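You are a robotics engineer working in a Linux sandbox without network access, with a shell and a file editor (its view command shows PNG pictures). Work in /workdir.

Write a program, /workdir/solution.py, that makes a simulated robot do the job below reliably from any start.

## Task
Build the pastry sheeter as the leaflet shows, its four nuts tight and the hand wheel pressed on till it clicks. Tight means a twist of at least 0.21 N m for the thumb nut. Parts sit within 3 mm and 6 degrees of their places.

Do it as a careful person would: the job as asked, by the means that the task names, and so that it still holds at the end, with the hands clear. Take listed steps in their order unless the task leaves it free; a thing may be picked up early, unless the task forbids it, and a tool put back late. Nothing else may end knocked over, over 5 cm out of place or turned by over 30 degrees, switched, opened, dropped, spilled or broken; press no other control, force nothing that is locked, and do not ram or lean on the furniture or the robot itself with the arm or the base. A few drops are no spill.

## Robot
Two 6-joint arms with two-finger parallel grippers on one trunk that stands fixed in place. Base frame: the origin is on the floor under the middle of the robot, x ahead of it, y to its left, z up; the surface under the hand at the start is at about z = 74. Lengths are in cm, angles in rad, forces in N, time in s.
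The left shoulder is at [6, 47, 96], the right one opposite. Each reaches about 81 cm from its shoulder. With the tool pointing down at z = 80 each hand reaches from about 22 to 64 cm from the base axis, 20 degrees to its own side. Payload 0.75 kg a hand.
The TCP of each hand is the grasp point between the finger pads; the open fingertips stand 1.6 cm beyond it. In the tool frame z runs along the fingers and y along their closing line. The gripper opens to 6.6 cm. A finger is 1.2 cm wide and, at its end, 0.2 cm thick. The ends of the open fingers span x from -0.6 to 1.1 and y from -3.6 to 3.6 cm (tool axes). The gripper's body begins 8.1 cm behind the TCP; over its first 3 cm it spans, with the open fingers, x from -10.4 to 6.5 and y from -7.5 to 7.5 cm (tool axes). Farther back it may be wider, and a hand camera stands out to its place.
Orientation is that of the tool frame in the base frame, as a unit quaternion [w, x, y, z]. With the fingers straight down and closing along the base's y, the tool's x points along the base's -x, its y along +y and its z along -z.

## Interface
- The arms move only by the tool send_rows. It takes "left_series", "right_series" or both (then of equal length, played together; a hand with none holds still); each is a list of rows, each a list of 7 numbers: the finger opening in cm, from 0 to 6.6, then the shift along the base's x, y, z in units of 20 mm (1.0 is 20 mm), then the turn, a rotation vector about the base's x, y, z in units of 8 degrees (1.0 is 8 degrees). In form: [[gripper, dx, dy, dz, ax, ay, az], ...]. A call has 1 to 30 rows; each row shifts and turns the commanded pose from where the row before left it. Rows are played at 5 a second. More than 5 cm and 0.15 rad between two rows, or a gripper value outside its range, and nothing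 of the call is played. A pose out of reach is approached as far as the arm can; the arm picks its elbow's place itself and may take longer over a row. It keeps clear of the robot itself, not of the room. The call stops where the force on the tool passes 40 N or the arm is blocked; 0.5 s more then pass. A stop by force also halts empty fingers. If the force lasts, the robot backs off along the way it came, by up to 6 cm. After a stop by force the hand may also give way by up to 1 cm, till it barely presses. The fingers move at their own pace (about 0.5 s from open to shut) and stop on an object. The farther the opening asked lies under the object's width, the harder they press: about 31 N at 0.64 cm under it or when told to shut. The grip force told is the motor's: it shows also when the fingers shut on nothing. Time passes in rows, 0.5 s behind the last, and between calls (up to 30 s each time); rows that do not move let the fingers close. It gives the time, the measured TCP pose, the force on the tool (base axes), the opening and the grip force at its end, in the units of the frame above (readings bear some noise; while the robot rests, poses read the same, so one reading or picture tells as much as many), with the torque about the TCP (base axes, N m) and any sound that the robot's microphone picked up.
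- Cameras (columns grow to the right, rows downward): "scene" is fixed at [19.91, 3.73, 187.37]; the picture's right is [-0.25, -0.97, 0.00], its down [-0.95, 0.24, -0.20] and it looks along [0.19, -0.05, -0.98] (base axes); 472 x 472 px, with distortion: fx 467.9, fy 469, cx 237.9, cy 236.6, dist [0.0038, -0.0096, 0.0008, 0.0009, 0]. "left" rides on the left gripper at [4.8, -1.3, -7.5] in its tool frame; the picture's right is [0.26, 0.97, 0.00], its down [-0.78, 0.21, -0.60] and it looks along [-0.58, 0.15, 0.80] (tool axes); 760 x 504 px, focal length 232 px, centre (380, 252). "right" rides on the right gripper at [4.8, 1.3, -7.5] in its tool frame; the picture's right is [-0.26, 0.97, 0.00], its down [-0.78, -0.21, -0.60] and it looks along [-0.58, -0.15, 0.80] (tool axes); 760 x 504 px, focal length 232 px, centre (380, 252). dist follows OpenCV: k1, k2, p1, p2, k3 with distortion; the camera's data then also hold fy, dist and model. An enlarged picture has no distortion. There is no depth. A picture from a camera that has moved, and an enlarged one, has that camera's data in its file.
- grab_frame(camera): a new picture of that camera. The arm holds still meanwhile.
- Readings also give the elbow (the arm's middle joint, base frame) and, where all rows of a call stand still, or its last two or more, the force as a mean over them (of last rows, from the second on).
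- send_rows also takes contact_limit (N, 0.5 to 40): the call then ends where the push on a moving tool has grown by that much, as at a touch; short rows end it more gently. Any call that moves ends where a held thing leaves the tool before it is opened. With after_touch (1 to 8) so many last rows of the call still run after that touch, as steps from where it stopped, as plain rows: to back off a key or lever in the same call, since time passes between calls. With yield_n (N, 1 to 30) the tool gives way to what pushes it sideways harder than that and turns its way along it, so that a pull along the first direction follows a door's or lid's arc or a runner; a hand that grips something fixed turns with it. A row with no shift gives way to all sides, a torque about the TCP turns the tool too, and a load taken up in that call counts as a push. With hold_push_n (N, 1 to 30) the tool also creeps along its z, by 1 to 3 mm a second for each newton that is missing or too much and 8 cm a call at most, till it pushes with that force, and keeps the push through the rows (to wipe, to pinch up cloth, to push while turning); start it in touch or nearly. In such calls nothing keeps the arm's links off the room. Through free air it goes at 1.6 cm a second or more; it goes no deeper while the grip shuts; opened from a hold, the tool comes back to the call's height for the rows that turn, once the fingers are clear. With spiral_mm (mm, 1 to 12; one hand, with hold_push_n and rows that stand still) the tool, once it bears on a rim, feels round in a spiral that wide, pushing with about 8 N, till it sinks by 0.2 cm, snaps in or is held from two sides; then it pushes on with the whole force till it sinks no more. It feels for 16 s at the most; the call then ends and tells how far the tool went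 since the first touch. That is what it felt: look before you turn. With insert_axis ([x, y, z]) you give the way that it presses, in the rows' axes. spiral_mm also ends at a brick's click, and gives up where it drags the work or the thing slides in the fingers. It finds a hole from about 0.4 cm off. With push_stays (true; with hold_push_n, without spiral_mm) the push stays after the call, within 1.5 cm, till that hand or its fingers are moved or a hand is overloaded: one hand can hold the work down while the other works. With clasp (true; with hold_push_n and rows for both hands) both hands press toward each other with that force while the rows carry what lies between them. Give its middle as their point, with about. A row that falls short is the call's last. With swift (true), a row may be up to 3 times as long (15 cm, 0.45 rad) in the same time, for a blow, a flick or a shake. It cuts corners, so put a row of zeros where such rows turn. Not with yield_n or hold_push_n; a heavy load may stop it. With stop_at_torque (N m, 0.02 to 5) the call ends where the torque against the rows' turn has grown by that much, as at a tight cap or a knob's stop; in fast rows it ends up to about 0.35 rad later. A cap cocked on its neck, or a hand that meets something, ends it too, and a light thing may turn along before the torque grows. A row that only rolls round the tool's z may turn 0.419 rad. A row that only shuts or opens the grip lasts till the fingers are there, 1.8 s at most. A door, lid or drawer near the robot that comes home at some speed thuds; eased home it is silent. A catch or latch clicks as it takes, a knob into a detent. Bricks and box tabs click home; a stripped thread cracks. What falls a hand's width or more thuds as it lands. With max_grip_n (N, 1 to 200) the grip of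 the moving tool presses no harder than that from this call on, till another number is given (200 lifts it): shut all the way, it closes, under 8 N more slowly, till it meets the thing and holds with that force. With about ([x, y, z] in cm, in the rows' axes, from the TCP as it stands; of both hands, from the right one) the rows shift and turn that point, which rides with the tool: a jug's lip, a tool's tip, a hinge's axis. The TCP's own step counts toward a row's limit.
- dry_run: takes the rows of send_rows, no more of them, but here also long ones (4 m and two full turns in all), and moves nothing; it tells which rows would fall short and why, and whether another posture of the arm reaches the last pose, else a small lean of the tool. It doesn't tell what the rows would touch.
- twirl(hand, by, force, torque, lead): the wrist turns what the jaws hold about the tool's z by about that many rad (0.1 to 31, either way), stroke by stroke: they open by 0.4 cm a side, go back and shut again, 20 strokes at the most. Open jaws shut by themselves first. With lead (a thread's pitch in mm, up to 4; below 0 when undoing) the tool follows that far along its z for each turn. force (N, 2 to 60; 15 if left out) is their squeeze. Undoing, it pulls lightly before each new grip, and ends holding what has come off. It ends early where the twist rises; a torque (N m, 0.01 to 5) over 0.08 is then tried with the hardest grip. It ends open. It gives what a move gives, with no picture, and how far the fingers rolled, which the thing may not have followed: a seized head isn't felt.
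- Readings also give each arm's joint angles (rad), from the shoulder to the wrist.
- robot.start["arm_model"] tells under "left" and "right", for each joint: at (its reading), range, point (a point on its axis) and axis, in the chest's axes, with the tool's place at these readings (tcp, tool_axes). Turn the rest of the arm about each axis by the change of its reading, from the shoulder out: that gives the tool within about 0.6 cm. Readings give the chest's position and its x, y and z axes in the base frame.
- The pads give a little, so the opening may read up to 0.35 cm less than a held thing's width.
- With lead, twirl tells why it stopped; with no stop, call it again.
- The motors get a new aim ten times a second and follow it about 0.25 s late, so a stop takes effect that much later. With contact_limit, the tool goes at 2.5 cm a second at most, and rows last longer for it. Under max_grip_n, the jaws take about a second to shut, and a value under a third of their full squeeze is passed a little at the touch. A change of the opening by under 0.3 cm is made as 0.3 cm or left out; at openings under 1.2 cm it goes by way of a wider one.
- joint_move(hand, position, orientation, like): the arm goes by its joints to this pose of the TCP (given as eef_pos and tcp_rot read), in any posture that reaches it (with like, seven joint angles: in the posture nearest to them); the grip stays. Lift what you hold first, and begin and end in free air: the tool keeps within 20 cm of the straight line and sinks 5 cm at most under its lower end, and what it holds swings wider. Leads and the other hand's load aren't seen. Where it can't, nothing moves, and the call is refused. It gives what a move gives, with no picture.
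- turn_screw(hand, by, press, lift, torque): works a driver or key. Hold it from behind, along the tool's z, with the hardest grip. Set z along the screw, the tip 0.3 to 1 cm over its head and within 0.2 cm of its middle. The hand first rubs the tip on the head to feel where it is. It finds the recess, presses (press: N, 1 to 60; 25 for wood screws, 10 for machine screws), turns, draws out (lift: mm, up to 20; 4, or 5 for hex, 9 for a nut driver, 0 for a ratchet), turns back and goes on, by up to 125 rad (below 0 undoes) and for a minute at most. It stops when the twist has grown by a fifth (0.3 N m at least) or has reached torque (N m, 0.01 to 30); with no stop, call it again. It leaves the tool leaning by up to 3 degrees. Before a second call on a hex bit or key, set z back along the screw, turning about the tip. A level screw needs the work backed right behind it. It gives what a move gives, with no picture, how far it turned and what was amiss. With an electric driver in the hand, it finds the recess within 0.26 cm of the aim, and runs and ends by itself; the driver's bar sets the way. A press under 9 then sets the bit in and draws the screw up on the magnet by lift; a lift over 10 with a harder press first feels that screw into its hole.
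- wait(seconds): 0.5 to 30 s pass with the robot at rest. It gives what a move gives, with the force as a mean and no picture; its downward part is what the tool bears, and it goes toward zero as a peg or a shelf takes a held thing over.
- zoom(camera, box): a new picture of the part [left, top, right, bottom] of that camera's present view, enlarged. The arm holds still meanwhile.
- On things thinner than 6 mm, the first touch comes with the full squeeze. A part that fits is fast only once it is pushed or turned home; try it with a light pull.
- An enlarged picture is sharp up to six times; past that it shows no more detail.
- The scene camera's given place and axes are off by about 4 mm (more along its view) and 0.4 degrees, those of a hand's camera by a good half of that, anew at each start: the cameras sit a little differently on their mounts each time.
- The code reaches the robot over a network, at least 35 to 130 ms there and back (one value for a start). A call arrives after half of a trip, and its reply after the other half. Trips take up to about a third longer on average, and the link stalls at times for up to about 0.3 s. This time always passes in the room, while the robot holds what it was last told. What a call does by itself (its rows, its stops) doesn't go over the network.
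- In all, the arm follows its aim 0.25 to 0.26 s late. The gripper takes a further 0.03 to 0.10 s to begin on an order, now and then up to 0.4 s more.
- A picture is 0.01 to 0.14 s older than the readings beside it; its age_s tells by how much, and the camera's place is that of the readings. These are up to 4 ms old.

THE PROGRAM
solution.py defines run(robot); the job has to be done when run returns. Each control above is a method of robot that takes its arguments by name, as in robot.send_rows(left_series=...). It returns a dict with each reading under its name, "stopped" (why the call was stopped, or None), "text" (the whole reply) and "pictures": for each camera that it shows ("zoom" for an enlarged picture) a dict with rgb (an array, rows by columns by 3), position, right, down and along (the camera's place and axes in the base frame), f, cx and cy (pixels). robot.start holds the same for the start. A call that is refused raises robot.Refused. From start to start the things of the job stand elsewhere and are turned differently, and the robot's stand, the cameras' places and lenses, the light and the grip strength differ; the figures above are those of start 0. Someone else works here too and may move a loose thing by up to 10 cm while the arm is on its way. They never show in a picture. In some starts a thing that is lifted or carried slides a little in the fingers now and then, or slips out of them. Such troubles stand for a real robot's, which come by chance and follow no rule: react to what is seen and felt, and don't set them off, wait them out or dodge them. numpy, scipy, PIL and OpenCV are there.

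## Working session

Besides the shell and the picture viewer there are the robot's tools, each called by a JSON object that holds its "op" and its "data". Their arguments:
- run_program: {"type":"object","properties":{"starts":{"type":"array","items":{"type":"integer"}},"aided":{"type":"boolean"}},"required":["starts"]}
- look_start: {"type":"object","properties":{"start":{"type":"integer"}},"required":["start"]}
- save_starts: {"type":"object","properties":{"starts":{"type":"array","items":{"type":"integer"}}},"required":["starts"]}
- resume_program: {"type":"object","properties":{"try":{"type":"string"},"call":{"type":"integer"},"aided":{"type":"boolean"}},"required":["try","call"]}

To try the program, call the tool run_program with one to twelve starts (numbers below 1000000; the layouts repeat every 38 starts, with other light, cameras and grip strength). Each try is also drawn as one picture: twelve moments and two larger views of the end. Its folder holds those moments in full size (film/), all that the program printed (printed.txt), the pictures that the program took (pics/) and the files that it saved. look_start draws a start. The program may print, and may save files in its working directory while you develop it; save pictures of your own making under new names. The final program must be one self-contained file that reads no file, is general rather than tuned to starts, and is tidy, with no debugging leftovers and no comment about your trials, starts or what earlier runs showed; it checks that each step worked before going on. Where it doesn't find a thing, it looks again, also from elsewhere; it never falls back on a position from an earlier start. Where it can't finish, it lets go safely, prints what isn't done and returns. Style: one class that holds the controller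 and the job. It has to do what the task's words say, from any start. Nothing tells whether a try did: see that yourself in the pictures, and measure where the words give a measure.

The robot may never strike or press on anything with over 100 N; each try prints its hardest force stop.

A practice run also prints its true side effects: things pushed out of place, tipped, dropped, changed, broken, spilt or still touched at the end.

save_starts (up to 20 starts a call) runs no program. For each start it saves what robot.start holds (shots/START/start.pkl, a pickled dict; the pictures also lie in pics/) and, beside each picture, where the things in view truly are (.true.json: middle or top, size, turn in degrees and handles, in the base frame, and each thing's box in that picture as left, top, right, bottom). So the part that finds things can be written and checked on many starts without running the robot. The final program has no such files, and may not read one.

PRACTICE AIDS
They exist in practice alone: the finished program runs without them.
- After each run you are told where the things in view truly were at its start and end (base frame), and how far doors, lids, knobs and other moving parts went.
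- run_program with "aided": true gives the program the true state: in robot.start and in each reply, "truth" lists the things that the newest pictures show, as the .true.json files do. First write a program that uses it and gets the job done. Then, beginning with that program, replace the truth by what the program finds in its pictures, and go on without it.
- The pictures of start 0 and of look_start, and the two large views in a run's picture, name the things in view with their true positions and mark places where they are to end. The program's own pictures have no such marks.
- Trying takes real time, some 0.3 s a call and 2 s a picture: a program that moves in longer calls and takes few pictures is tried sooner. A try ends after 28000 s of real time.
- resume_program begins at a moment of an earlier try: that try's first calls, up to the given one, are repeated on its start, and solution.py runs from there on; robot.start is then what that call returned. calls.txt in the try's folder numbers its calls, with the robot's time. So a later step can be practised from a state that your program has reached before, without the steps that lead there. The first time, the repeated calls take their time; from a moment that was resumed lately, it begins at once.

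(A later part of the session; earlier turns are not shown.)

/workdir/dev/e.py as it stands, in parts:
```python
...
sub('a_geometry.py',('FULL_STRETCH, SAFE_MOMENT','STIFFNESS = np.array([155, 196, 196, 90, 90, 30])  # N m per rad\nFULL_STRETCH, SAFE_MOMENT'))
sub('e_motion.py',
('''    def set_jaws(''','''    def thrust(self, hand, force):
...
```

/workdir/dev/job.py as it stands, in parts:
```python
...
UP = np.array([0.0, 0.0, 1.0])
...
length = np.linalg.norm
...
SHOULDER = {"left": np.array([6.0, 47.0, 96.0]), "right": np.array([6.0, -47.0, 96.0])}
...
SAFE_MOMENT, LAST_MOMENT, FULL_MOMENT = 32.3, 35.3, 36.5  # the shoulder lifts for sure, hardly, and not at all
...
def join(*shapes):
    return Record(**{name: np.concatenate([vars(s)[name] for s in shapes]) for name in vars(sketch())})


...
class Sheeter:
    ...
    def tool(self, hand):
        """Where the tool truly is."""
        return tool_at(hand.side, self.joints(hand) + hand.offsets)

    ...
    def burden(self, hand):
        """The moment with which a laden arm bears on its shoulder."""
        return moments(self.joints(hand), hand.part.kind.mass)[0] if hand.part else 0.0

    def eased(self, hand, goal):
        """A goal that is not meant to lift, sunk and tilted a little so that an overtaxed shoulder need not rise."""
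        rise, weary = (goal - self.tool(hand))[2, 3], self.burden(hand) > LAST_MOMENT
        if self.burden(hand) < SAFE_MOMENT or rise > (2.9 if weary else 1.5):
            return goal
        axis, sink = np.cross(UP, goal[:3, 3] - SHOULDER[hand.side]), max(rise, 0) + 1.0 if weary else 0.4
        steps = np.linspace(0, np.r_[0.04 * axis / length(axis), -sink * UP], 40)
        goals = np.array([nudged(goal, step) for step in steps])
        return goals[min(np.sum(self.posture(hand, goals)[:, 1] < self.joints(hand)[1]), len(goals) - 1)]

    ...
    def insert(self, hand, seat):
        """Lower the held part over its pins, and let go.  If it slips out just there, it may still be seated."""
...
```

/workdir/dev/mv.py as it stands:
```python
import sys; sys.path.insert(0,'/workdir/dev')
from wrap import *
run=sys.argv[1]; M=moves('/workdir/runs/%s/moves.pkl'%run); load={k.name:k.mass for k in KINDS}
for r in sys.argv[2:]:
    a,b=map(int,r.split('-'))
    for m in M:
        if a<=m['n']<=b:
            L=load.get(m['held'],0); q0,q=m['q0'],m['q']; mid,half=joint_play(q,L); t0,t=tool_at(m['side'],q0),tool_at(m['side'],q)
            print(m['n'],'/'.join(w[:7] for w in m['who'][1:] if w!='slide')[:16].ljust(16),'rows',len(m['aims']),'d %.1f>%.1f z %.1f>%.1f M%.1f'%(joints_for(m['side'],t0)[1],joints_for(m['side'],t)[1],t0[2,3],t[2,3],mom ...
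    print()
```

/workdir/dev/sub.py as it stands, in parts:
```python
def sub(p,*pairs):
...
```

```bash
cd /workdir; export OMP_NUM_THREADS=1; for s in 60 70 22 32; do echo == $s; grep -h "Trouble" runs/059_start$s/log.txt | cut -c1-120; awk '/plan long/{c++} c>=2{print} /plan red/{exit}' runs/059_start$s/log.txt | tail -12 | cut -c1-110; done; python - <<'E'
import numpy as np
r=np.random.default_rng(); L=r.permutation(38); S=L+38*r.integers(300,20000,38)
open('/workdir/dev/final_order.txt','w').write(' '.join(map(str,S))+'\n'+' '.join(map(str,L))+'\n'); print(S,L)
E
```

```text
== 60
    357 settle 5 mm[-4.7  0.5 10.4] deg[-0.6 -0.8  0.2]
    360 check_seated long-axle sc 0.57 n 121 mm[ 3.6 -1.4 23.3] deg[-0.  -2.8 -1.1]
    363 search long-axle sc 0.53 n 175 mm[-4.1 -0.3 -9.3] deg[-0.   4.4 -1.4]
    363 MAKE_OUT long-axle r9 sc 0.65= n 175 at [50.   1.3 80.9] up 2/92 8s
363 m10 plan long-axle roller 3s None
363 m10 NUDGE coax long-axle roller
    371 settle 5 mm[4.1 5.3 5.3] deg[-0.3  0.   0.2]
    372 slide [-4.5 -1.9 -1.6] F[ 2. -1.  5.] d56.0
    373 slide [-3.9 -1.7 -1.2] F[-20.  16.   2.] d57.0
    374 slide [-3.9  0.7 -2.1] F[ 7. -6. -6.] d56.8
    375 check_seated long-axle sc 0.76 n 165 mm[-1.7 -0.2  0.3] deg[-0.   1.4  0.5]
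375 m10 plan red block 0s cost 2.9 right +0.0/-20 
== 70
Trouble: the red block lies oddly in the fingers
Trouble: stopped in row 1 (right hand): the held thing left the tool; the commanded pose is now the measured one
    316 settle 1 mm[ 0.1  0.4 -0.1] deg[0.1 0.3 0.1]
    317 shut 3.93
    320 feel long-axle sc 0.53 n 126 mm[ 0.2  0.  -0.4] deg[-0.   0.1 -0.3]
320 m9 plan long-axle roller 0s cost 15.0 right -1.4/+31 
    328 sight_base ? sc 0.50 n 167 mm[0.4 0.2 0.6] deg[-0.   0.1 -0.1]
    329 feel long-axle sc 0.76 n 127 mm[0.2 0.2 0.2] deg[0.  0.5 0.1]
    330 slide [-0.6 -1.6 -0.9] F[5. 2. 0.] d56.7
    335 settle 5 mm[-1.7 -1.1  2.2] deg[ 0.5 -0.5 -0.1]
    336 slide [ 0.1 -0.4  0. ] F[1. 2. 1.] d56.5
    336 settle 0 mm[ 0.   0.2 -0.9] deg[-0.2 -0.1  0. ]
    339 check_seated long-axle sc 0.64 n 226 mm[1.  0.2 1.7] deg[ 0.   0.8 -0.2]
339 m9 plan red block 0s cost 7.5 right +0.0/+0 via [35. -5. 74.] table
== 22
Trouble: stopped in row 3 (left hand): the held thing left the tool; the commanded pose is now the measured one
    349 shut 3.95
    350 slide [ 1.8  0.3 -0.9] F[  1.  -1. -16.] d30.2
    351 feel long-axle sc 0.67 n 109 mm[ 0.  -0.2 -0.7] deg[ 0.  -0.1 -0. ]
351 m9 plan long-axle roller 2s cost 15.7 left -1.5/+10 
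    355 sight_base ? sc 0.52 n 107 mm[-0.1 -0.5 -0.3] deg[ 0. -0.  0.]
    356 feel long-axle sc 0.63 n 108 mm[0.4 0.3 0.2] deg[ 0.  -0.1  0. ]
    357 slide [-0.6  2.4 -6.9] F[ 3. -4.  0.] d58.1
    362 settle 5 mm[-0.  -2.   2.9] deg[ 0.  -0.4  0. ]
    363 slide [-1.3  0.4 -3.7] F[-1.  0.  1.] d57.9
    365 settle 2 mm[-0.5  0.2  4.3] deg[-0.1 -0.1  0.1]
    368 check_seated long-axle sc 0.80 n 136 mm[ 0.1 -0.7 -0.1] deg[-0.  -1.1  0.3]
368 m9 plan red block 0s cost 2.9 right +0.0/-20 
== 32
    336 check_seated long-axle sc 0.27 n 135 mm[ 4.2  0.3 39.4] deg[-0.  -0.4 -0.3]
    339 check_seated long-axle sc 0.51 n 223 mm[ 1.7 -6.8  7.3] deg[ 0.   0.9 -0.6]
    343 search long-axle sc 0.61 n 189 mm[ 1.3 -2.3 -1. ] deg[0.  0.5 0.5]
    343 MAKE_OUT long-axle r9 sc 0.73= n 189 at [53.3  0.5 80.1] up 1/91 7s
343 m10 plan long-axle roller 2s None
343 m10 NUDGE coax long-axle roller
    348 settle 1 mm[-1.3  0.5 -0.5] deg[ 0.3  0.  -0.2]
    349 slide [0.4 1.7 8.9] F[-1. -3. 10.] d57.5
    350 slide [ 3.7 -1.6 10.1] F[-18. -17.   7.] d58.8
    351 slide [-0.5 -1.4 -5.4] F[23. 19. -4.] d58.1
    352 check_seated long-axle sc 0.61 n 173 mm[3.8 0.9 1.9] deg[0.  1.  0.1]
352 m10 plan red block 0s cost 7.5 right +0.0/+0 via [35. -5. 74.] table
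[ 57631 242483 732520 253995 740123 238781 496950 726741 137206  20640
 754526 669094 751385 573602 441119 631962 237387 556828 704402 281744
 707652 638117  89760 680643 569202  13051 435842 283821 594391 119557
 520868 598013 162232 676279 715292 495121 107054 621769] [23  5 32  3 35 27 24 29 26  6 36 28 11 30 15 22  1 14 34 12 16 21  4 25
  0 17 20 37 33  9  2  7 10 31 18 19  8 13]
```

```bash
cd /workdir; export OMP_NUM_THREADS=1; for s in 60 32; do awk '/plan long/{c++} c>=2{print} /check_seated long/{exit}' runs/059_start$s/log.txt | tail -12 | cut -c1-110; done; python dev/mv.py 059_start60 340-358 | cut -c1-150;  python dev/mv.py 059_start32 318-335| cut -c1-150
```

```text
    339 sight_base ? sc 0.53 n 84 mm[2.2 0.3 0.1] deg[-0. -0. -0.]
    340 feel long-axle sc 0.51 n 106 mm[ 0.9 -0.3  4.7] deg[-0.  -3.  -0.4]
    341 slide [-0.4  0.1 -0.4] F[-18.  19.  -4.] d56.1
    342 sight_base ? sc 0.52 n 86 mm[-0.  -0.2 -0.3] deg[ 0. -0.  0.]
    343 feel long-axle sc 0.62 n 111 mm[-0.6  0.3 -4.4] deg[-0.   3.1  0.3]
    344 slide [ -2.9   2.3 -19.4] F[ 14. -14.  -5.] d55.4
    345 sight_base ? sc 0.47 n 88 mm[ 2.3  0.  -0. ] deg[ 0. -0.  0.]
    346 feel long-axle sc 0.69 n 115 mm[ 0.8  0.  -0.9] deg[-0.   4.6 -0.1]
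    347 slide [  3.    2.4 -27.7] F[ 13. -10.   1.] d54.3
    352 settle 5 mm[-8.4  4.8 21.8] deg[-1.  -1.2  0. ]
    357 settle 5 mm[-4.7  0.5 10.4] deg[-0.6 -0.8  0.2]
    360 check_seated long-axle sc 0.57 n 121 mm[ 3.6 -1.4 23.3] deg[-0.  -2.8 -1.1]
301 m8 plan long-axle roller 2s cost 15.3 left +1.4/-10 
    305 sight_base ? sc 0.57 n 104 mm[-0.1 -0.1 -0.2] deg[ 0. -0. -0.]
    306 feel long-axle sc 0.70 n 144 mm[-0.3  0.6  0.6] deg[-0.   0.1  0.1]
    307 slide [ 1.3 -1.9  3.8] F[-25.  24.  -5.] d57.4
    312 settle 5 mm[-4.5  5.6 18.4] deg[-1.3 -1.1 -0.1]
    317 settle 5 mm[-3.2  1.   7.6] deg[-0.8 -0.5 -0.3]
    320 check_seated long-axle sc 0.60 n 130 mm[ 1.9 -8.6  6.4] deg[-0.   1.  -0.1]
341 line_up          rows 3 d 55.1>55.9 z 85.7>85.1 M36.6 dq [ 43. -63.] daim [ 46. -78.] lead/half [ 1.  -0.9] F [-18.  19.  -4.]
344 line_up          rows 2 d 55.9>55.4 z 85.1>83.6 M36.4 dq [ 1. 46.] daim [-26.  47.] lead/half [-0.1 -0.9] F [ 14. -14.  -5.]
347 line_up          rows 3 d 55.4>54.5 z 83.6>82.8 M36.3 dq [-14.  69.] daim [ 1. 87.] lead/half [0.5 1.4] F [ 13. -10.   1.]
348 settle           rows 2 d 54.5>54.2 z 82.8>82.7 M36.2 dq [-4. 17.] daim [20. 14.] lead/half [1.2 1. ] F [10. -4.  7.]
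349 settle           rows 2 d 54.2>54.2 z 82.7>82.7 M36.2 dq [-1.  1.] daim [-1.  3.] lead/half [1.1 1.1] F [ 9. -3.  7.]
350 settle           rows 2 d 54.2>54.2 z 82.7>82.7 M36.2 dq [-0.  0.] daim [-27.   2.] lead/half [0.  1.2] F [12. -4. -2.]
351 settle           rows 2 d 54.2>54.1 z 82.7>82.7 M36.2 dq [-3.  6.] daim [27.  1.] lead/half [1.1 0.7] F [14. -3.  5.]
352 settle           rows 2 d 54.1>54.2 z 82.7>82.7 M36.2 dq [ 2. -5.] daim [  0. -24.] lead/half [ 1.  -0.8] F [-3. 13.  0.]
353 settle           rows 2 d 54.2>54.1 z 82.7>82.7 M36.1 dq [-4. 11.] daim [-26.  29.] lead/half [0.2 0.8] F [ 27. -12.   0.]
354 settle           rows 2 d 54.1>54.0 z 82.7>82.7 M36.1 dq [-1.  1.] daim [25.  2.] lead/half [1.1 1. ] F [9. 5. 3.]
355 settle           rows 2 d 54.0>54.2 z 82.7>82.7 M36.2 dq [ 3. -8.] daim [  1. -11.] lead/half [0.9 0.7] F [ 0. 14.  1.]
356 settle           rows 2 d 54.2>54.1 z 82.7>82.7 M36.1 dq [-1.  3.] daim [ 2. 13.] lead/half [1.1 1.2] F [ 26. -10.  10.]
357 settle           rows 2 d 54.1>54.1 z 82.7>82.7 M36.1 dq [-1.  2.] daim [-0.  2.] lead/half [1.1 1.1] F [17. -2.  8.]
358 set_jaw/let_go/i rows 2 d 54.1>54.1 z 82.7>82.9 M26.9 dq [-1. -4.] daim [0. 0.] lead/half [0.8 1.3] F [24. -8.  7.]

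318 set_jaw/let_go/i rows 2 d 57.5>57.5 z 82.5>83.0 M28.5 dq [-3. -8.] daim [0. 0.] lead/half [1.  1.6] F [0. 5. 5.]
319 let_go           rows 5 d 57.5>58.1 z 83.0>86.1 M28.4 dq [-26. -61.] daim [-83. -68.] lead/half [-1.5  0.8] F [-0.  1. -8.]
321 travel/look_fr/s rows 8 d 58.1>58.0 z 86.1>95.1 M26.9 dq [-165.    9.] daim [-146.   -7.] lead/half [-0.8 -1.1] F [ 22. -23.   2.]
323 travel/look_fr/s rows 36 d 58.0>54.6 z 95.1>95.5 M25.2 dq [-154.  312.] daim [-146.  299.] lead/half [-0.5 -2.6] F [ 17. -21.   1.]
324 travel/look_fr/s rows 3 d 54.6>53.8 z 95.5>93.6 M25.1 dq [ 3. 61.] daim [54. 46.] lead/half [ 1.9 -4.6] F [ 2. -4.  7.]
326 travel/park/make rows 16 d 53.8>34.7 z 93.6>100.6 M6.9 dq [-974.  962.] daim [-1029.  1011.] lead/half [-2.9  1.4] F [  2. -13.   2.]
328 set_jaw/coax/coa rows 2 d 34.9>34.9 z 100.9>100.9 M6.7 dq [-0. -0.] daim [0. 0.] lead/half [ 0.3 -0.8] F [-2. -5. -4.]
329 travel/coax/coax rows 26 d 34.9>58.1 z 100.9>87.7 M28.4 dq [ 1294. -1339.] daim [ 1290. -1340.] lead/half [ 0.9 -0.7] F [-20. -15.   1.]
330 travel/coax/coax rows 3 d 58.1>57.7 z 87.7>85.1 M28.5 dq [22. 42.] daim [24. 55.] lead/half [1.  0.8] F [2. 3. 5.]
331 settle           rows 3 d 57.7>57.6 z 85.1>84.0 M28.5 dq [10. 17.] daim [12. 12.] lead/half [1.1 0.1] F [2. 2. 6.]
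332 settle           rows 2 d 57.6>57.6 z 84.0>84.3 M28.6 dq [ 1. -9.] daim [  1. -20.] lead/half [ 1.  -0.7] F [-12. -10.   1.]
333 coax             rows 5 d 57.6>57.5 z 84.3>83.4 M28.6 dq [12. 13.] daim [22. 33.] lead/half [1.5 1.6] F [ 2.  0. 11.]
334 coax             rows 9 d 57.5>58.8 z 83.4>83.5 M29.3 dq [  75. -151.] daim [  80. -175.] lead/half [ 1.7 -1.3] F [-19. -17.   7.]
335 coax             rows 9 d 58.8>58.3 z 83.5>87.8 M28.5 dq [-114.   69.] daim [-186.  100.] lead/half [-1.5  2.6] F [23. 18. -3.]
```

```bash
cd /workdir; export OMP_NUM_THREADS=1 OPENBLAS_NUM_THREADS=1; python - <<'E'
import sys; sys.path.insert(0,'/workdir/dev')
from sub import sub
sub('e_motion.py',(("        rise, weary = (goal","        goals = np.array([nudged"),'''        rise, axis = (goal - self.tool(hand))[2, 3], np.cross(UP, goal[:3, 3] - SHOULDER[hand.side])
        lift, sink, tilt = (2.9, max(rise, 0.4), 0.07) if self.burden(hand) > LAST_MOMENT else (1.5, 0.4, 0.04)
        if self.burden(hand) < SAFE_MOMENT or rise > lift:
            return goal
        steps = np.linspace(0, np.r_[tilt * axis / length(axis), -sink * UP], 40)
'''))
E
./mk.sh; sed -n '/def eased/,/def slide/p' dev/job.py; cd dev; timeout 300 python mock.py 22 32 | cut -c1-200; cd ..; sed -i 's/^CAP=.*/CAP=[125]/' dev/wrap.py; cp dev/main_flow.py solution.py
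```

```text
    def eased(self, hand, goal):
        """A goal that is not meant to lift, sunk and tilted a little so that an overtaxed shoulder need not rise."""
        rise, axis = (goal - self.tool(hand))[2, 3], np.cross(UP, goal[:3, 3] - SHOULDER[hand.side])
        lift, sink, tilt = (2.9, max(rise, 0.4), 0.07) if self.burden(hand) > LAST_MOMENT else (1.5, 0.4, 0.04)
        if self.burden(hand) < SAFE_MOMENT or rise > lift:
            return goal
        steps = np.linspace(0, np.r_[tilt * axis / length(axis), -sink * UP], 40)
        goals = np.array([nudged(goal, step) for step in steps])
        return goals[min(np.sum(self.posture(hand, goals)[:, 1] < self.joints(hand)[1]), len(goals) - 1)]

    def slide(self, hand, goal, pace=1.0, learn=False):
22 ok 24s 123M (50,1)-93: ahead c22 r+0.0/+39~ >T(28,8) | 0dobe c23 l-6.0/+30 tilt5
32 ok 27s 121M (52,0)79: 1dobe c22 l-1.5/+10 >Ar+4.5/-40 | 2dogu c24 r+0.0/+0* >T(28,1) l-1.0/+40 tilt16 | 3dogu c20 r-2.0/-15 tilt16 d59.1
```

{"op": "run_program", "data": {"starts": [57631,242483,732520,253995]}}

```text
start 57631: the program ran to its end; ended at 2580 s after 1633 calls; force stops 3, the hardest at 40 N; side effects: none; picture: runs/060_start57631/film.png
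truly, at the start (base frame, cm): sheeter base middle [46.7, 12.6, 81.1], turned -7.0 degrees; black bearing block middle [26.0, -2.8, 76.1], turned 85.0 degrees; black bearing block middle [26.7, 2.6, 76.1], turned -93.0 degrees; red bearing block middle [27.0, -13.2, 76.2], turned -96.0 degrees; red bearing block middle [28.5, -17.5, 76.2], turned -90.0 degrees; white bearing block middle [29.3, -22.9, 75.2], turned -96.0 degrees; white bearing block middle [30.7, -28.8, 75.2], turned -93.0 degrees; long-axle roller middle [26.0, 37.2, 77.0], turned -171.0 degrees; short-axle roller middle [33.3, 39.8, 77.0], turned -171.0 degrees; steel dough bed middle [44.5, 43.3, 75.4], turned -84.0 degrees; yellow dough guide middle [44.3, -4.0, 74.9], turned 90.0 degrees; steel dough bed middle [53.4, 44.2, 75.4], turned -84.0 degrees; yellow dough guide middle [59.2, -28.6, 74.9], turned 86.0 degrees; bridge plate middle [43.0, -18.6, 75.5], turned -103.0 degrees; thumb nut middle [24.6, 8.0, 74.7], turned -114.0 degrees; thumb nut middle [31.0, 14.2, 74.7], turned 153.0 degrees
truly, at the end (base frame, cm): sheeter base middle [46.7, 12.6, 81.1], turned -7.0 degrees; black bearing block middle [38.0, 13.8, 77.5], turned 173.0 degrees; black bearing block middle [55.5, 11.5, 77.5], turned -7.0 degrees; red bearing block middle [55.5, 11.5, 81.8], turned -8.0 degrees; red bearing block middle [38.0, 13.7, 81.8], turned 173.0 degrees; white bearing block middle [55.5, 11.5, 85.2], turned 173.0 degrees; white bearing block middle [38.0, 13.7, 85.2], turned 173.0 degrees; long-axle roller middle [48.1, 12.5, 79.6], turned 83.0 degrees; short-axle roller middle [46.7, 12.6, 83.9], turned -97.0 degrees; steel dough bed middle [47.4, 18.1, 81.2], turned -7.0 degrees; yellow dough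 guide middle [40.2, 7.9, 82.4], turned 173.0 degrees; steel dough bed middle [46.1, 7.1, 81.2], turned -7.0 degrees; yellow dough guide middle [52.0, 6.3, 82.4], turned -9.0 degrees; bridge plate middle [46.8, 12.5, 87.9], turned -7.0 degrees; thumb nut middle [55.8, 14.2, 87.7], turned 11.0 degrees; thumb nut middle [37.7, 10.9, 87.7], turned -20.0 degrees

start 242483: the program ran to its end; ended at 1894 s after 1120 calls; force stops 1, the hardest at 40 N; side effects: none; picture: runs/060_start242483/film.png
truly, at the start (base frame, cm): sheeter base middle [42.0, -17.5, 81.1], turned -90.0 degrees; black bearing block middle [56.6, -30.0, 76.1], turned -155.0 degrees; black bearing block middle [27.0, -42.1, 76.1], turned -73.0 degrees; red bearing block middle [37.2, -31.5, 76.2], turned -89.0 degrees; red bearing block middle [25.0, -30.5, 76.2], turned 132.0 degrees; white bearing block middle [31.4, -50.4, 75.2], turned 179.0 degrees; white bearing block middle [27.8, -58.7, 75.2], turned -93.0 degrees; long-axle roller middle [26.6, 11.1, 77.0], turned 177.0 degrees; short-axle roller middle [34.3, 12.2, 77.0], turned 177.0 degrees; steel dough bed middle [45.6, 10.6, 75.4], turned -80.0 degrees; yellow dough guide middle [57.6, -38.3, 74.9], turned 85.0 degrees; steel dough bed middle [54.5, 12.1, 75.4], turned -80.0 degrees; yellow dough guide middle [64.4, -45.0, 74.9], turned 27.0 degrees; bridge plate middle [40.5, -45.0, 75.5], turned -90.0 degrees; thumb nut middle [29.6, -5.0, 74.7], turned 128.0 degrees; thumb nut middle [50.7, -1.1, 74.7], turned 69.0 degrees
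truly, at the end (base frame, cm): sheeter base middle [42.0, -17.5, 81.1], turned -90.0 degrees; black bearing block middle [42.1, -26.3, 77.5], turned 90.0 degrees; black bearing block middle [42.1, -8.7, 77.5], turned 91.0 degrees; red bearing block middle [42.0, -8.7, 81.8], turned 91.0 degrees; red bearing block middle [42.1, -26.3, 81.8], turned -90.0 degrees; white bearing block middle [42.0, -8.7, 85.2], turned 92.0 degrees; white bearing block middle [42.0, -26.3, 85.2], turned 90.0 degrees; long-axle roller middle [42.1, -18.8, 79.6], turned -180.0 degrees; short-axle roller middle [42.0, -17.3, 83.9], turned -180.0 degrees; steel dough bed middle [47.5, -17.5, 81.2], turned -90.0 degrees; yellow dough guide middle [36.6, -23.5, 82.4], turned 90.0 degrees; steel dough bed middle [36.5, -17.5, 81.2], turned 90.0 degrees; yellow dough guide middle [36.5, -11.5, 82.4], turned 89.0 degrees; bridge plate middle [42.0, -17.5, 87.9], turned 90.0 degrees; thumb nut middle [44.9, -26.2, 87.7], turned -35.0 degrees; thumb nut middle [39.2, -8.7, 87.7], turned 47.0 degrees

start 732520: the program ran to its end; ended at 2676 s after 1572 calls; force stops 6, the hardest at 40 N; side effects: none; picture: runs/060_start732520/film.png
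truly, at the start (base frame, cm): sheeter base middle [52.1, 0.5, 81.1], turned 79.0 degrees; black bearing block middle [32.5, -7.6, 76.1], turned -93.0 degrees; black bearing block middle [32.4, -18.6, 76.1], turned 83.0 degrees; red bearing block middle [31.6, -28.2, 76.2], turned -82.0 degrees; red bearing block middle [32.7, -32.7, 76.2], turned -85.0 degrees; white bearing block middle [31.4, -37.0, 75.2], turned -85.0 degrees; white bearing block middle [35.7, -43.4, 75.2], turned 98.0 degrees; long-axle roller middle [30.8, 24.5, 77.0], turned 171.0 degrees; short-axle roller middle [38.6, 24.7, 77.0], turned 171.0 degrees; steel dough bed middle [49.4, 26.9, 75.4], turned -89.0 degrees; yellow dough guide middle [55.8, -39.3, 74.9], turned 167.0 degrees; steel dough bed middle [58.4, 27.1, 75.4], turned -89.0 degrees; yellow dough guide middle [55.0, -28.8, 74.9], turned 110.0 degrees; bridge plate middle [44.3, -29.4, 75.5], turned -90.0 degrees; thumb nut middle [36.1, 9.2, 74.7], turned -130.0 degrees; thumb nut middle [37.0, 1.0, 74.7], turned 39.0 degrees
truly, at the end (base frame, cm): sheeter base middle [52.1, 0.5, 81.1], turned 79.0 degrees; black bearing block middle [53.7, 9.1, 77.5], turned -101.0 degrees; black bearing block middle [50.5, -8.2, 77.5], turned -100.0 degrees; red bearing block middle [50.6, -8.2, 81.8], turned 79.0 degrees; red bearing block middle [53.8, 9.2, 81.8], turned -100.0 degrees; white bearing block middle [50.6, -8.1, 85.2], turned 79.0 degrees; white bearing block middle [53.8, 9.1, 85.2], turned 79.0 degrees; long-axle roller middle [52.4, 2.1, 79.6], turned 169.0 degrees; short-axle roller middle [52.2, 0.6, 83.9], turned -11.0 degrees; steel dough bed middle [46.7, 1.6, 81.2], turned -101.0 degrees; yellow dough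 guide middle [58.6, 5.4, 82.4], turned -102.0 degrees; steel dough bed middle [57.6, -0.5, 81.2], turned -100.0 degrees; yellow dough guide middle [56.4, -6.4, 82.4], turned 80.0 degrees; bridge plate middle [52.1, 0.5, 87.9], turned -100.0 degrees; thumb nut middle [53.2, -8.7, 87.7], turned 139.0 degrees; thumb nut middle [51.0, 9.7, 87.7], turned 45.0 degrees

start 253995: the program ran to its end; ended at 2529 s after 1366 calls; force stops 2, the hardest at 40 N; side effects: none; picture: runs/060_start253995/film.png
truly, at the start (base frame, cm): sheeter base middle [42.0, 2.5, 81.1], turned -90.0 degrees; black bearing block middle [29.6, -15.3, 76.1], turned 43.0 degrees; black bearing block middle [62.7, -16.2, 76.1], turned 131.0 degrees; red bearing block middle [25.5, -23.8, 76.2], turned -90.0 degrees; red bearing block middle [27.9, -28.0, 76.2], turned -90.0 degrees; white bearing block middle [31.4, -37.4, 75.2], turned -95.0 degrees; white bearing block middle [26.8, -2.2, 75.2], turned 98.0 degrees; long-axle roller middle [27.0, 31.8, 77.0], turned 179.0 degrees; short-axle roller middle [34.7, 33.2, 77.0], turned 179.0 degrees; steel dough bed middle [45.5, 29.7, 75.4], turned -91.0 degrees; yellow dough guide middle [58.8, 3.3, 74.9], turned 175.0 degrees; steel dough bed middle [54.5, 29.6, 75.4], turned -91.0 degrees; yellow dough guide middle [62.4, -27.5, 74.9], turned -173.0 degrees; bridge plate middle [41.7, -28.7, 75.5], turned 92.0 degrees; thumb nut middle [33.6, 18.0, 74.7], turned -55.0 degrees; thumb nut middle [24.3, 8.3, 74.7], turned -50.0 degrees
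truly, at the end (base frame, cm): sheeter base middle [42.0, 2.5, 81.1], turned -90.0 degrees; black bearing block middle [42.0, -6.2, 77.5], turned 90.0 degrees; black bearing block middle [42.1, 11.4, 77.5], turned 90.0 degrees; red bearing block middle [42.1, 11.3, 81.8], turned 90.0 degrees; red bearing block middle [42.0, -6.3, 81.8], turned 90.0 degrees; white bearing block middle [42.0, -6.2, 85.2], turned 90.0 degrees; white bearing block middle [42.1, 11.3, 85.2], turned 90.0 degrees; long-axle roller middle [42.0, 1.2, 79.6], turned 0.0 degrees; short-axle roller middle [42.0, 2.4, 83.9], turned 0.0 degrees; steel dough bed middle [47.6, 2.4, 81.2], turned 90.0 degrees; yellow dough guide middle [36.5, -3.4, 82.4], turned -90.0 degrees; steel dough bed middle [36.5, 2.5, 81.2], turned -90.0 degrees; yellow dough guide middle [36.4, 8.4, 82.4], turned -90.0 degrees; bridge plate middle [42.0, 2.5, 87.9], turned -90.0 degrees; thumb nut middle [44.8, 11.3, 87.7], turned 144.0 degrees; thumb nut middle [39.2, -6.3, 87.7], turned -131.0 degrees
```

```bash
cd /workdir; for s in 57631 242483 732520 253995; do echo == $s; grep -h "Trouble\|Giving\|built\|DONE\|FAILED\|HEARD\|NUDGE" runs/060_start$s/log.txt | cut -c1-120; grep -B0 SCREW runs/060_start$s/log.txt | awk '$13>0' | cut -c1-130; done; ls runs/060_start57631/film
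```

```text
== 57631
Trouble: stopped in row 8 (left hand): the force on the tool passed its limit at 40 N (the readings are from after the s
Trouble: stopped in row 8 (left hand): the force on the tool passed its limit at 40 N (the readings are from after the s
Trouble: the hand wheel does not get to its place
   HEARD 1626 heard: snap
The sheeter is built.
1633 m84 DONE cpu 149
    747 SCREW l lean 20 arc 1.9 left 0.2 -> 0.6 peak 1.00 w2.64 | 24 11 16 29 43 44
    1021 SCREW l lean 30 arc 1.7 left 0.3 -> 1.7 peak 0.20 w2.67 | 37 22 14 -2 24 31 25 8 3 11 19
    1042 SCREW l lean 30 arc 1.7 left 0.3 -> 1.7 peak 0.20 w2.71 | 22 3 26 43 27 19 0 6 29 29 23 5 -1 20 40 28 17
    1063 SCREW l lean 30 arc 1.7 left 0.2 -> 1.7 peak 0.20 w2.71 | 21 9 19 36 30 23 8 -5 25 30 21 7 -10 14 43 30 21
    1127 SCREW l lean 30 arc 1.7 left 0.6 -> 1.7 peak 0.20 w2.71 | 25 33 25 18 -5 11 29 24 9 -4 6 27
    1149 SCREW l lean 30 arc 1.7 left 0.2 -> 1.7 peak 0.20 w2.71 | 20 22 2 21 41 28 15 5 8 31 28 19 4 -3 34 31 30
    1278 SCREW l lean 0 arc 5.8 left 1.1 -> 3.3 peak 1.00 w2.61 | 3 4 9 6 4 5 8 28 40
    1408 SCREW l lean 0 arc 5.8 left 1.1 -> 3.3 peak 1.00 w2.61 | 5 8 3 7 4 11 13 25 40
== 242483
Trouble: the dough guide is not where it was
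Trouble: the right arm is too weak at this reach
Trouble: stopped in row 4 (right hand): the held thing left the tool; the commanded pose is now the measured one
   HEARD 1113 heard: snap
The sheeter is built.
1120 m63 DONE cpu 146
    691 SCREW r lean 0 arc 5.8 left 0.6 -> 3.3 peak 1.00 w2.62 | 13 1 7 7 8 6 17 14 22 24 31 44
    818 SCREW r lean 0 arc 5.8 left 0.7 -> 3.2 peak 1.00 w2.62 | 2 14 3 1 6 2 14 48
    958 SCREW r lean 0 arc 5.8 left 1.0 -> 3.1 peak 1.00 w2.62 | 8 4 10 7 4 9 21 26 34 41
    1085 SCREW r lean 0 arc 5.8 left 1.2 -> 3.3 peak 1.00 w2.62 | 5 3 7 5 8 9 9 26 37
== 732520
Trouble: the red block does not go on
Trouble: stopped in row 4 (left hand): the held thing left the tool; the commanded pose is now the measured one
   HEARD 1565 heard: snap
The sheeter is built.
1572 m92 DONE cpu 132
    754 SCREW l lean 20 arc 2.4 left 1.3 -> 2.4 peak 0.40 w2.64 | -2 -1 2 11 36 31 23 10 6
    783 SCREW l lean 20 arc 2.4 left 0.8 -> 2.4 peak 0.40 w2.67 | 30 21 15 38 43 27 18 18 15 41 33 19 3 2 28 35 21 16 3 24 39 25 2
    811 SCREW l lean 20 arc 2.4 left 0.9 -> 2.4 peak 0.40 w2.69 | 41 27 17 17 39 30 28 20 13 25 46 30 22 8 18 36 33 17 13 8 25 33 
    1026 SCREW l lean 30 arc 1.5 left 1.2 -> 1.5 peak 0.20 w2.64 | -11 -12 -4 42
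    1040 SCREW l lean 30 arc 1.5 left 1.0 -> 0.8 peak 0.40 w2.62 | 28 20 6 16 34 32 42 29
    1046 SCREW l lean 30 arc 1.5 left 1.1 -> 0.2 peak 1.00 w2.69 | 37 32
    1225 SCREW r lean 10 arc 2.7 left 1.4 -> 0.4 peak 1.00 w2.64 | 20 28 34 37
    1428 SCREW r lean 30 arc 2.2 left 1.5 -> 2.2 peak 0.20 w2.62 | -1 2 8 31 19 6 1 29 28 20 7 -10 18 34 27 22 3 12 25
    1437 SCREW r lean 30 arc 2.2 left 1.4 -> 0.4 peak 0.20 w2.59 | 23 32 27 14
    1457 SCREW r lean 30 arc 2.2 left 1.8 -> 2.2 peak 0.40 w2.62 | 38 38 24 20 -6 13 34 31 13 11 7 5 25 13 0 35
    1484 SCREW r lean 30 arc 2.2 left 1.4 -> 2.2 peak 0.40 w2.62 | 23 42 32 20 22 10 31 29 23 6 -3 24 20 17 12 -6 19 32 38 19 14 2
== 253995
Trouble: stopped in row 4 (right hand): the held thing left the tool; the commanded pose is now the measured one
Trouble: the thumb nut is not to be seen on its seat
Trouble: the thumb nut is not where it was
Trouble: the thumb nut is not where it was
Trouble: the hand wheel does not click
   HEARD 1356 heard: snap
The sheeter is built.
1366 m80 DONE cpu 398
    704 SCREW r lean 0 arc 5.6 left 2.5 -> 4.8 peak 1.00 w2.64 | 8 10 10 9 6 11 9 6 8 13 19 45
    826 SCREW r lean 0 arc 5.8 left 1.8 -> 3.3 peak 1.00 w2.64 | 5 8 11 6 13 12 11 37 51
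    1151 SCREW l lean 0 arc 5.8 left -0.0 -> 3.6 peak 1.00 w2.64 | 6 6 5 4 7 8 6 15 50
    1296 SCREW l lean 0 arc 5.8 left -0.0 -> 3.7 peak 1.00 w2.64 | 1 5 5 8 10 6 12 37 34 27 8 34 46
00_0s.png
01_73s.png
02_148s.png
03_300s.png
04_575s.png
05_789s.png
06_1089s.png
07_1338s.png
08_1692s.png
09_2126s.png
10_2361s.png
11_2580s.png
```

View /workdir/runs/060_start57631/film.png

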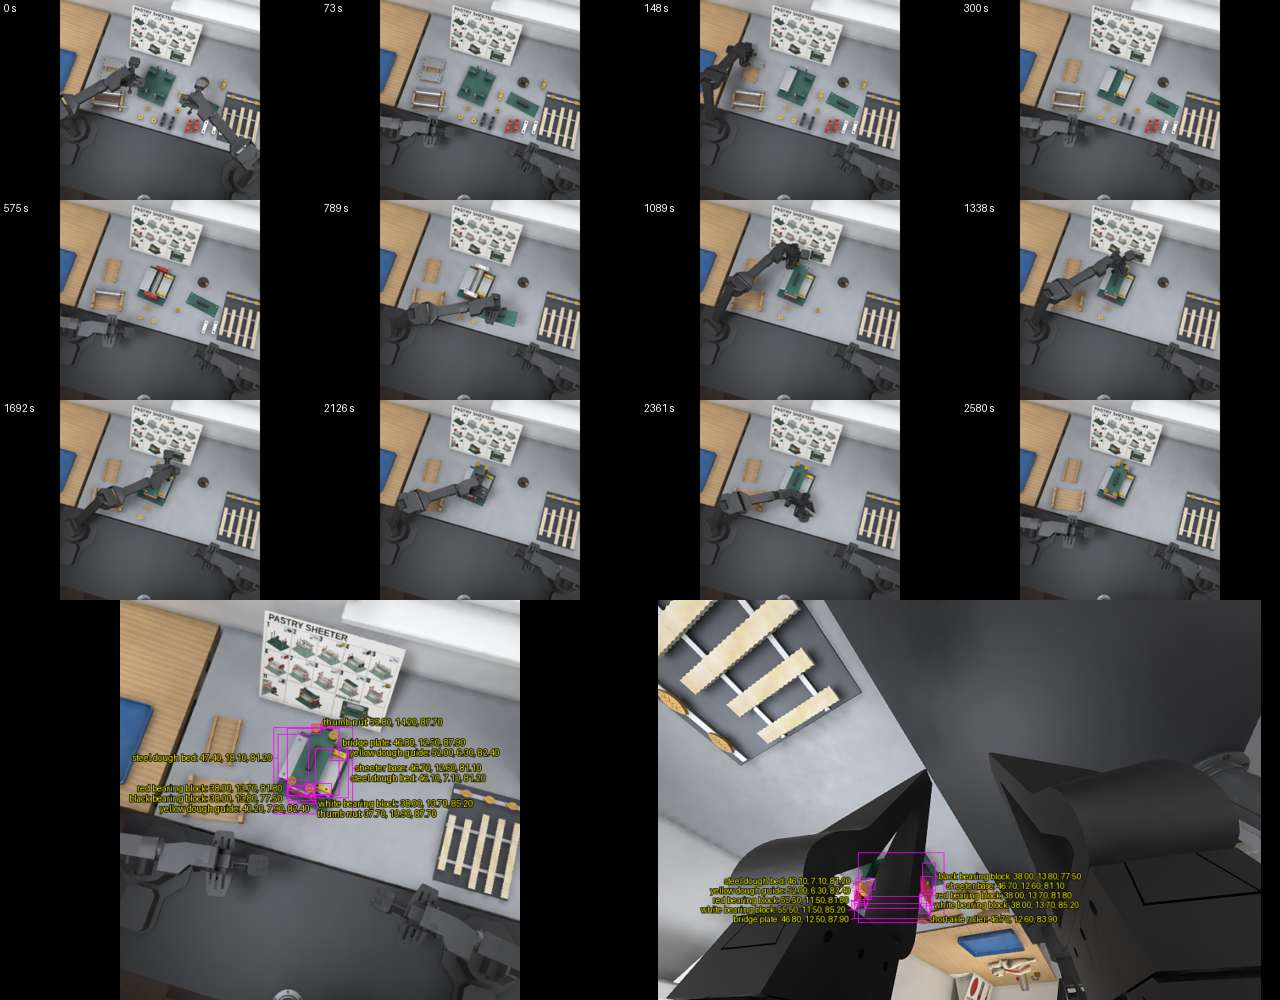

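```bash
cd /workdir; awk '/plan hand wheel/{f=1} f{print}' runs/060_start253995/log.txt | grep -v "settle\|STOP" | tail -42 | cut -c1-120; echo; awk '/plan hand wheel/{f=1} f{print}' runs/060_start57631/log.txt | grep "plan\|Troub" | cut -c1-100
```

```text
1299 m71 plan hand wheel 1s cost 7.9 right +0.0/-30 
    1305 sight hand whee sc 0.65 n 221 mm[-2.2 -0.8  1.8] deg[ 0.1  0.  -0.9]
    1306 slide [-1.2 -2.6 -3.3] F[4. 0. 5.] d47.6
    1307 sight hand whee sc 0.65 n 205 mm[ 0.4  0.3 -0.1] deg[-0.  -0.1 -0.1]
    1310 slide [1.  0.1 0.9] F[-14.  -5.   6.] d47.6
    1312 shut 2.31
    1313 slide [-1.  -0.5 -3.5] F[-3. -0. -9.] d47.7
    1314 feel hand whee sc 0.65 n 179 mm[ 0.3 -0.1  0. ] deg[ 0.1 -0.   0.1]
1314 m71 plan hand wheel 0s cost 4.9 right +0.0/-30 
    1318 sight_base ? sc 0.48 n 184 mm[-1.7  2.1  0.1] deg[-0.  0. -0.]
    1319 feel hand whee sc 0.54 n 179 mm[-0.1 -0.4 -0. ] deg[ 0. -0.  0.]
    1320 slide [ 1.9 -0.5  1.7] F[-12.  -5.   6.] d39.5
    1323 slide [ 0.8 -0.7 -0.5] F[-13. -10.   7.] d40.0
    1324 SEEK [-0.7  6.4 -3.4] [-1.9  2.6 -1.7]
    1325 SEEK [ 1.1  1.8 -0.7] [-0.1  0.3 -0.4]
    1326 SEEK [-0.5  0.5 -0.8] [-0.3  1.1 -0.4]
    1327 SEEK [-0.1  0.3 -0.4] [ 0.   0.  -0.3]
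    1328 SEEK [-0.4  0.1 -0.6] [ 0.3 -0.6 -0.2]
Trouble: the hand wheel does not click
1328 m77 RECOVER [4.22, 2.27]
    1329 slide [-5.1 14.2  9.1] F[ 12.   7. -12.] d38.6
    1330 feel hand whee sc 0.32 n 172 mm[6.9 1.  8.6] deg[ -0.8 -12.4   0.1]
    1331 feel hand whee sc 0.40 n 150 mm[ 8.3 -0.   4.8] deg[ -0.6 -17.1   0.1]
1343 m77 survey 
1343 m77 plan hand wheel 0s cost 2.0 right -0.4/-47 
    1346 sight_base ? sc 0.58 n 98 mm[-0.1  1.8  0.3] deg[ 0. -0. -0.]
    1347 feel hand whee sc 0.45 n 177 mm[-1.5 -0.3 -1.3] deg[0.3 4.3 1.1]
    1348 slide [ 0.4 -0.5 -0.4] F[4. 4. 4.] d39.6
    1349 sight_base ? sc 0.55 n 152 mm[-0.1  2.   0.3] deg[-0. -0. -0.]
    1350 feel hand whee sc 0.42 n 178 mm[-0.  -0.4 -0.3] deg[-0.  -0.2  0.9]
    1351 slide [-1.  -0.9 -0.7] F[-13.  -7.   6.] d39.8
    1353 slide [-0.8 -0.9 -0.4] F[-12.  -7.   5.] d40.3
    1354 SEEK [ 1.7  9.6 -0.3] [-4.6  3.1 -1.3]
    1355 SEEK [1.2 6.5 0. ] [ 0.6 -1.5  0.8]
   HEARD 1356 heard: snap
    1356 SEEK thrust 30 [-0.6  6.3  1.2] [-0.1 -0.7 -0. ]
    1357 slide [-0.2  1.7  0.5] F[ 15.  14. -17.] d41.9
    1358 feel hand whee sc 0.26 n 176 mm[ 3.3 -0.2  3. ] deg[-0.5 -6.4 -0.5]
    1359 feel hand whee sc 0.35 n 168 mm[11.4  0.   0.5] deg[  0.5 -20.2   0. ]
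    1360 feel hand whee sc 0.38 n 168 mm[11.4 -0.2  0.7] deg[  0.1 -20.3  -0.4]
The sheeter is built.
1366 m80 DONE cpu 398

1411 m78 plan hand wheel 1s None
1426 m79 plan hand wheel 0s None
1434 m79 plan hand wheel 2s cost 47.1 right +0.0/+20 via [ 30. -10.  86.] +2.7/+72
1447 m79 plan hand wheel 0s cost 44.5 right -0.1/+20 via [ 30. -10.  86.] +2.7/+72
1464 m80 plan hand wheel 0s None
1473 m80 plan hand wheel 1s cost 37.8 left +2.7/+72 
1478 m80 plan hand wheel 1s cost 46.2 right +0.0/+20 via [ 30. -10.  86.] +2.7/+72
1495 m80 plan hand wheel 0s cost 44.7 right -0.1/+22 via [ 30. -10.  86.] +2.7/+72
1511 m81 plan hand wheel 0s None
1520 m81 plan hand wheel 0s cost 37.9 left +2.7/+72 
1525 m81 plan hand wheel 1s cost 46.1 right +0.0/+20 via [ 30. -10.  86.] +2.7/+72
1539 m81 plan hand wheel 0s cost 44.7 right -0.1/+22 via [ 30. -10.  86.] +2.7/+72
1555 m82 plan hand wheel 0s None
1564 m82 plan hand wheel 0s cost 38.0 left +2.7/+72 
Trouble: the hand wheel does not get to its place
1581 m82 plan hand wheel 1s cost 46.7 right +0.0/+20 via [ 30. -10.  86.] +2.7/+72
1592 m83 plan hand wheel 0s cost 51.1 right +0.0/+22 via [ 30. -10.  86.] +2.7/+72
1606 m83 plan hand wheel 0s cost 22.0 left +2.7/+72 
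```

```bash
cd /workdir; awk '$1>=826 && $1<=1075 || /Trouble/' runs/060_start253995/log.txt | grep -v "settle\|slide\|SCREW" | cut -c1-110 | head -70
```

```text
Trouble: stopped in row 4 (right hand): the held thing left the tool; the commanded pose is now the measured o
829 m41 plan thumb nut 0s cost 1.2 left +0.0/+0 
    836 sight thumb nut sc 0.52 n 88 mm[ 1.4 -0.1 -1.6] deg[-0.1  0.2  0. ]
    838 sight thumb nut sc 0.51 n 87 mm[-0.2  0.1 -0.4] deg[-0.   0.2 -0. ]
    842 shut 2.68
    844 feel thumb nut sc 0.66 n 80 mm[0.  0.2 0.5] deg[0.1 0.6 0. ]
844 m41 plan thumb nut 0s cost 0.4 left +0.0/+0 
    848 sight_base ? sc 0.45 n 32 mm[-0.2  0.3  0. ] deg[-0. -0. -0.]
    849 feel thumb nut sc 0.65 n 82 mm[-0.3 -0.1  0.4] deg[-0.1 -0.1  0. ]
    853 SEEK [ 1.3  2.  -6.4] [ 0.3 -0.6 -0.2]
    854 feel thumb nut sc 0.72 n 85 mm[-4.   0.2  4.1] deg[ 2.2 27.2 -1. ]
    857 check_seated thumb nut sc 0.30 n 88 mm[-2.2  2.9  1.1] deg[-1.8  3.1  0. ]
    862 check_seated thumb nut sc 0.26 n 88 mm[-0.4  3.2  3.1] deg[6.2 4.1 0. ]
Trouble: the thumb nut is not to be seen on its seat
862 m42 RECOVER [3.41, 4.22]
874 m42 survey thnu(50,16)r0
874 m42 plan thumb nut 0s cost 2.0 left +0.0/-10 
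    878 sight thumb nut sc 0.23 n 25 mm[ 7.4 42.7  0.3] deg[-0.2 -1.2  0. ]
    878 MAKE_OUT thumb nut r3 sc 0.16= n 25 at [46.9 18.6 74. ] up 1/89 2s
Trouble: the thumb nut is not where it was
878 m42 RECOVER [4.03, 4.22]
891 m42 survey thnu(50,16)?2r0
891 m42 plan thumb nut 0s cost 3.7 left +0.0/-10 
    894 sight thumb nut sc 0.28 n 41 mm[ 7.7 41.3 -2.4] deg[  5.2 -10.4   0.1]
    894 MAKE_OUT thumb nut r3 sc 0.19= n 41 at [47.1 18.5 73.8] up 12/80 2s
Trouble: the thumb nut is not where it was
894 m42 RECOVER [4.03, 4.22]
907 m43 survey thnu(50,16)?4r0
    909 search thumb nut sc 0.15 n 90 mm[-13.9 -15.4  -0.3] deg[ 4.  -0.1 -0. ]
    909 MAKE_OUT thumb nut r9 sc 0.32 n 66 at [45.1 11.1 87.7] up 26/66 10s
    913 search thumb nut sc 0.11 n 84 mm[-17.3 -18.    2.9] deg[ 1.  -0.7 -0. ]
    913 MAKE_OUT thumb nut r9 sc 0.45 n 74 at [45.1 11.  87.8] up 25/109 10s
    917 MAKE_OUT thumb nut r9 sc 0.06 n 81 at [44.4  4.2 89.8] up 129/48 10s
    921 MAKE_OUT thumb nut r9 sc 0.15 n 55 at [45.1 11.  87.7] up 0/90 9s
    923 MAKE_OUT thumb nut r9 sc 0.05 n 31 at [65.5  1.9 75.6] up 88/90 9s
    925 search thumb nut sc 0.21 n 52 mm[ -8.1 -21.4  -1.2] deg[ 5.4 -1.1 -0.1]
    925 MAKE_OUT thumb nut r9 sc 0.39 n 90 at [56.6 24.2 75.5] up 84/90 9s
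    929 MAKE_OUT thumb nut r9 sc 0.22 n 68 at [33.1  0.  82.8] up 132/60 9s
    934 MAKE_OUT thumb nut r9 sc 0.25 n 99 at [41.3 -9.4 80.8] up 74/106 10s
    939 MAKE_OUT thumb nut r9 sc 0.38 n 99 at [25.6 23.6 79. ] up 91/90 10s
    943 MAKE_OUT thumb nut r9 sc 0.16 n 107 at [49.6 -9.2 76.2] up 83/90 9s
    947 MAKE_OUT thumb nut r9 sc 0.35 n 98 at [50.8 32.5 75.2] up 97/90 9s
    949 MAKE_OUT thumb nut r9 sc 0.36 n 78 at [47.9 32.7 75.4] up 95/75 9s
    953 MAKE_OUT thumb nut r9 sc 0.19 n 77 at [ 18.4 -13.   75.6] up 95/90 9s
    959 MAKE_OUT thumb nut r9 sc 0.36 n 103 at [28.9 40.8 79.2] up 77/90 10s
    965 MAKE_OUT thumb nut r9 sc 0.13 n 52 at [ 49.5 -24.2  75. ] up 5/89 9s
    967 MAKE_OUT thumb nut r9 sc 0.25 n 84 at [ 48.3 -19.5  75.8] up 99/90 10s
    969 MAKE_OUT thumb nut r9 sc 0.19 n 103 at [ 18.3 -17.6  75.7] up 93/90 9s
    973 MAKE_OUT thumb nut r9 sc 0.21 n 105 at [49.  47.5 75.8] up 90/90 9s
    975 MAKE_OUT thumb nut r9 sc 0.20 n 107 at [58.9 47.4 75.9] up 91/90 9s
    977 MAKE_OUT thumb nut r9 sc 0.12 n 107 at [25.4 47.6 75.3] up 90/90 9s
    981 MAKE_OUT thumb nut r9 sc 0.17 n 108 at [ 43.3 -43.2  75.4] up 95/90 10s
    983 MAKE_OUT thumb nut r9 sc 0.43 n 107 at [ 53.3 -45.9  75.1] up 102/90 9s
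    987 MAKE_OUT thumb nut r9 sc 0.18 n 106 at [ 31.4 -40.7  75.3] up 86/90 9s
    991 MAKE_OUT thumb nut r9 sc 0.18 n 89 at [ 42.5 -61.2  74.6] up 105/89 9s
    993 MAKE_OUT thumb nut r9 sc 0.38 n 107 at [ 53.2 -53.8  75.4] up 92/90 9s
    997 MAKE_OUT thumb nut r9 sc 0.21 n 83 at [ 31.6 -60.9  75.1] up 112/89 8s
    1001 search thumb nut sc 0.13 n 51 mm[ -9.  -17.8   0.3] deg[ 1.7  1.8 -0. ]
    1001 MAKE_OUT thumb nut r9 sc 0.40 n 57 at [47.1 26.4 75.6] up 67/91 9s
    1005 search thumb nut sc 0.00 n 0 mm[0. 0. 0.] deg[0. 0. 0.]
    1005 MAKE_OUT thumb nut r9 sc 0.46 n 50 at [47.  12.6 87.2] up 130/69 9s
    1009 MAKE_OUT thumb nut r9 sc 0.57 n 106 at [45.2 11.2 87.8] up 26/113 9s
1009 m51 plan thumb nut 0s cost 1.7 left +0.0/-25 
    1014 sight thumb nut sc 0.80 n 76 mm[ 1.6  1.4 -0.3] deg[3.3 0.8 4.5]
    1014 MAKE_OUT thumb nut r3 sc 0.74= n 76 at [45.  11.1 87.8] up 26/65 2s
    1016 sight thumb nut sc 0.82 n 74 mm[ 0.5  0.1 -0.5] deg[-0.1 -1.   0. ]
    1020 shut 2.68
    1022 feel thumb nut sc 0.71 n 70 mm[ 0.2  0.2 -0.2] deg[-0.2  0.7 -0. ]
1022 m52 plan thumb nut 0s cost 0.6 left -0.1/-24 
    1027 sight_base ? sc 0.00 n 0 mm[0. 0. 0.] deg[ 0.  0. -0.]
```

```bash
cd /workdir; python - <<'E'
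import cv2,numpy as np
ims=[cv2.resize(cv2.imread('runs/060_start253995/ov/%s_feel.jpg'%n),(570,378)) for n in (1319,1331,1350,1360)]
cv2.imwrite('/tmp/m.png',np.vstack([np.hstack(ims[:2]),np.hstack(ims[2:])]))
E
```

```text
(no output)
```

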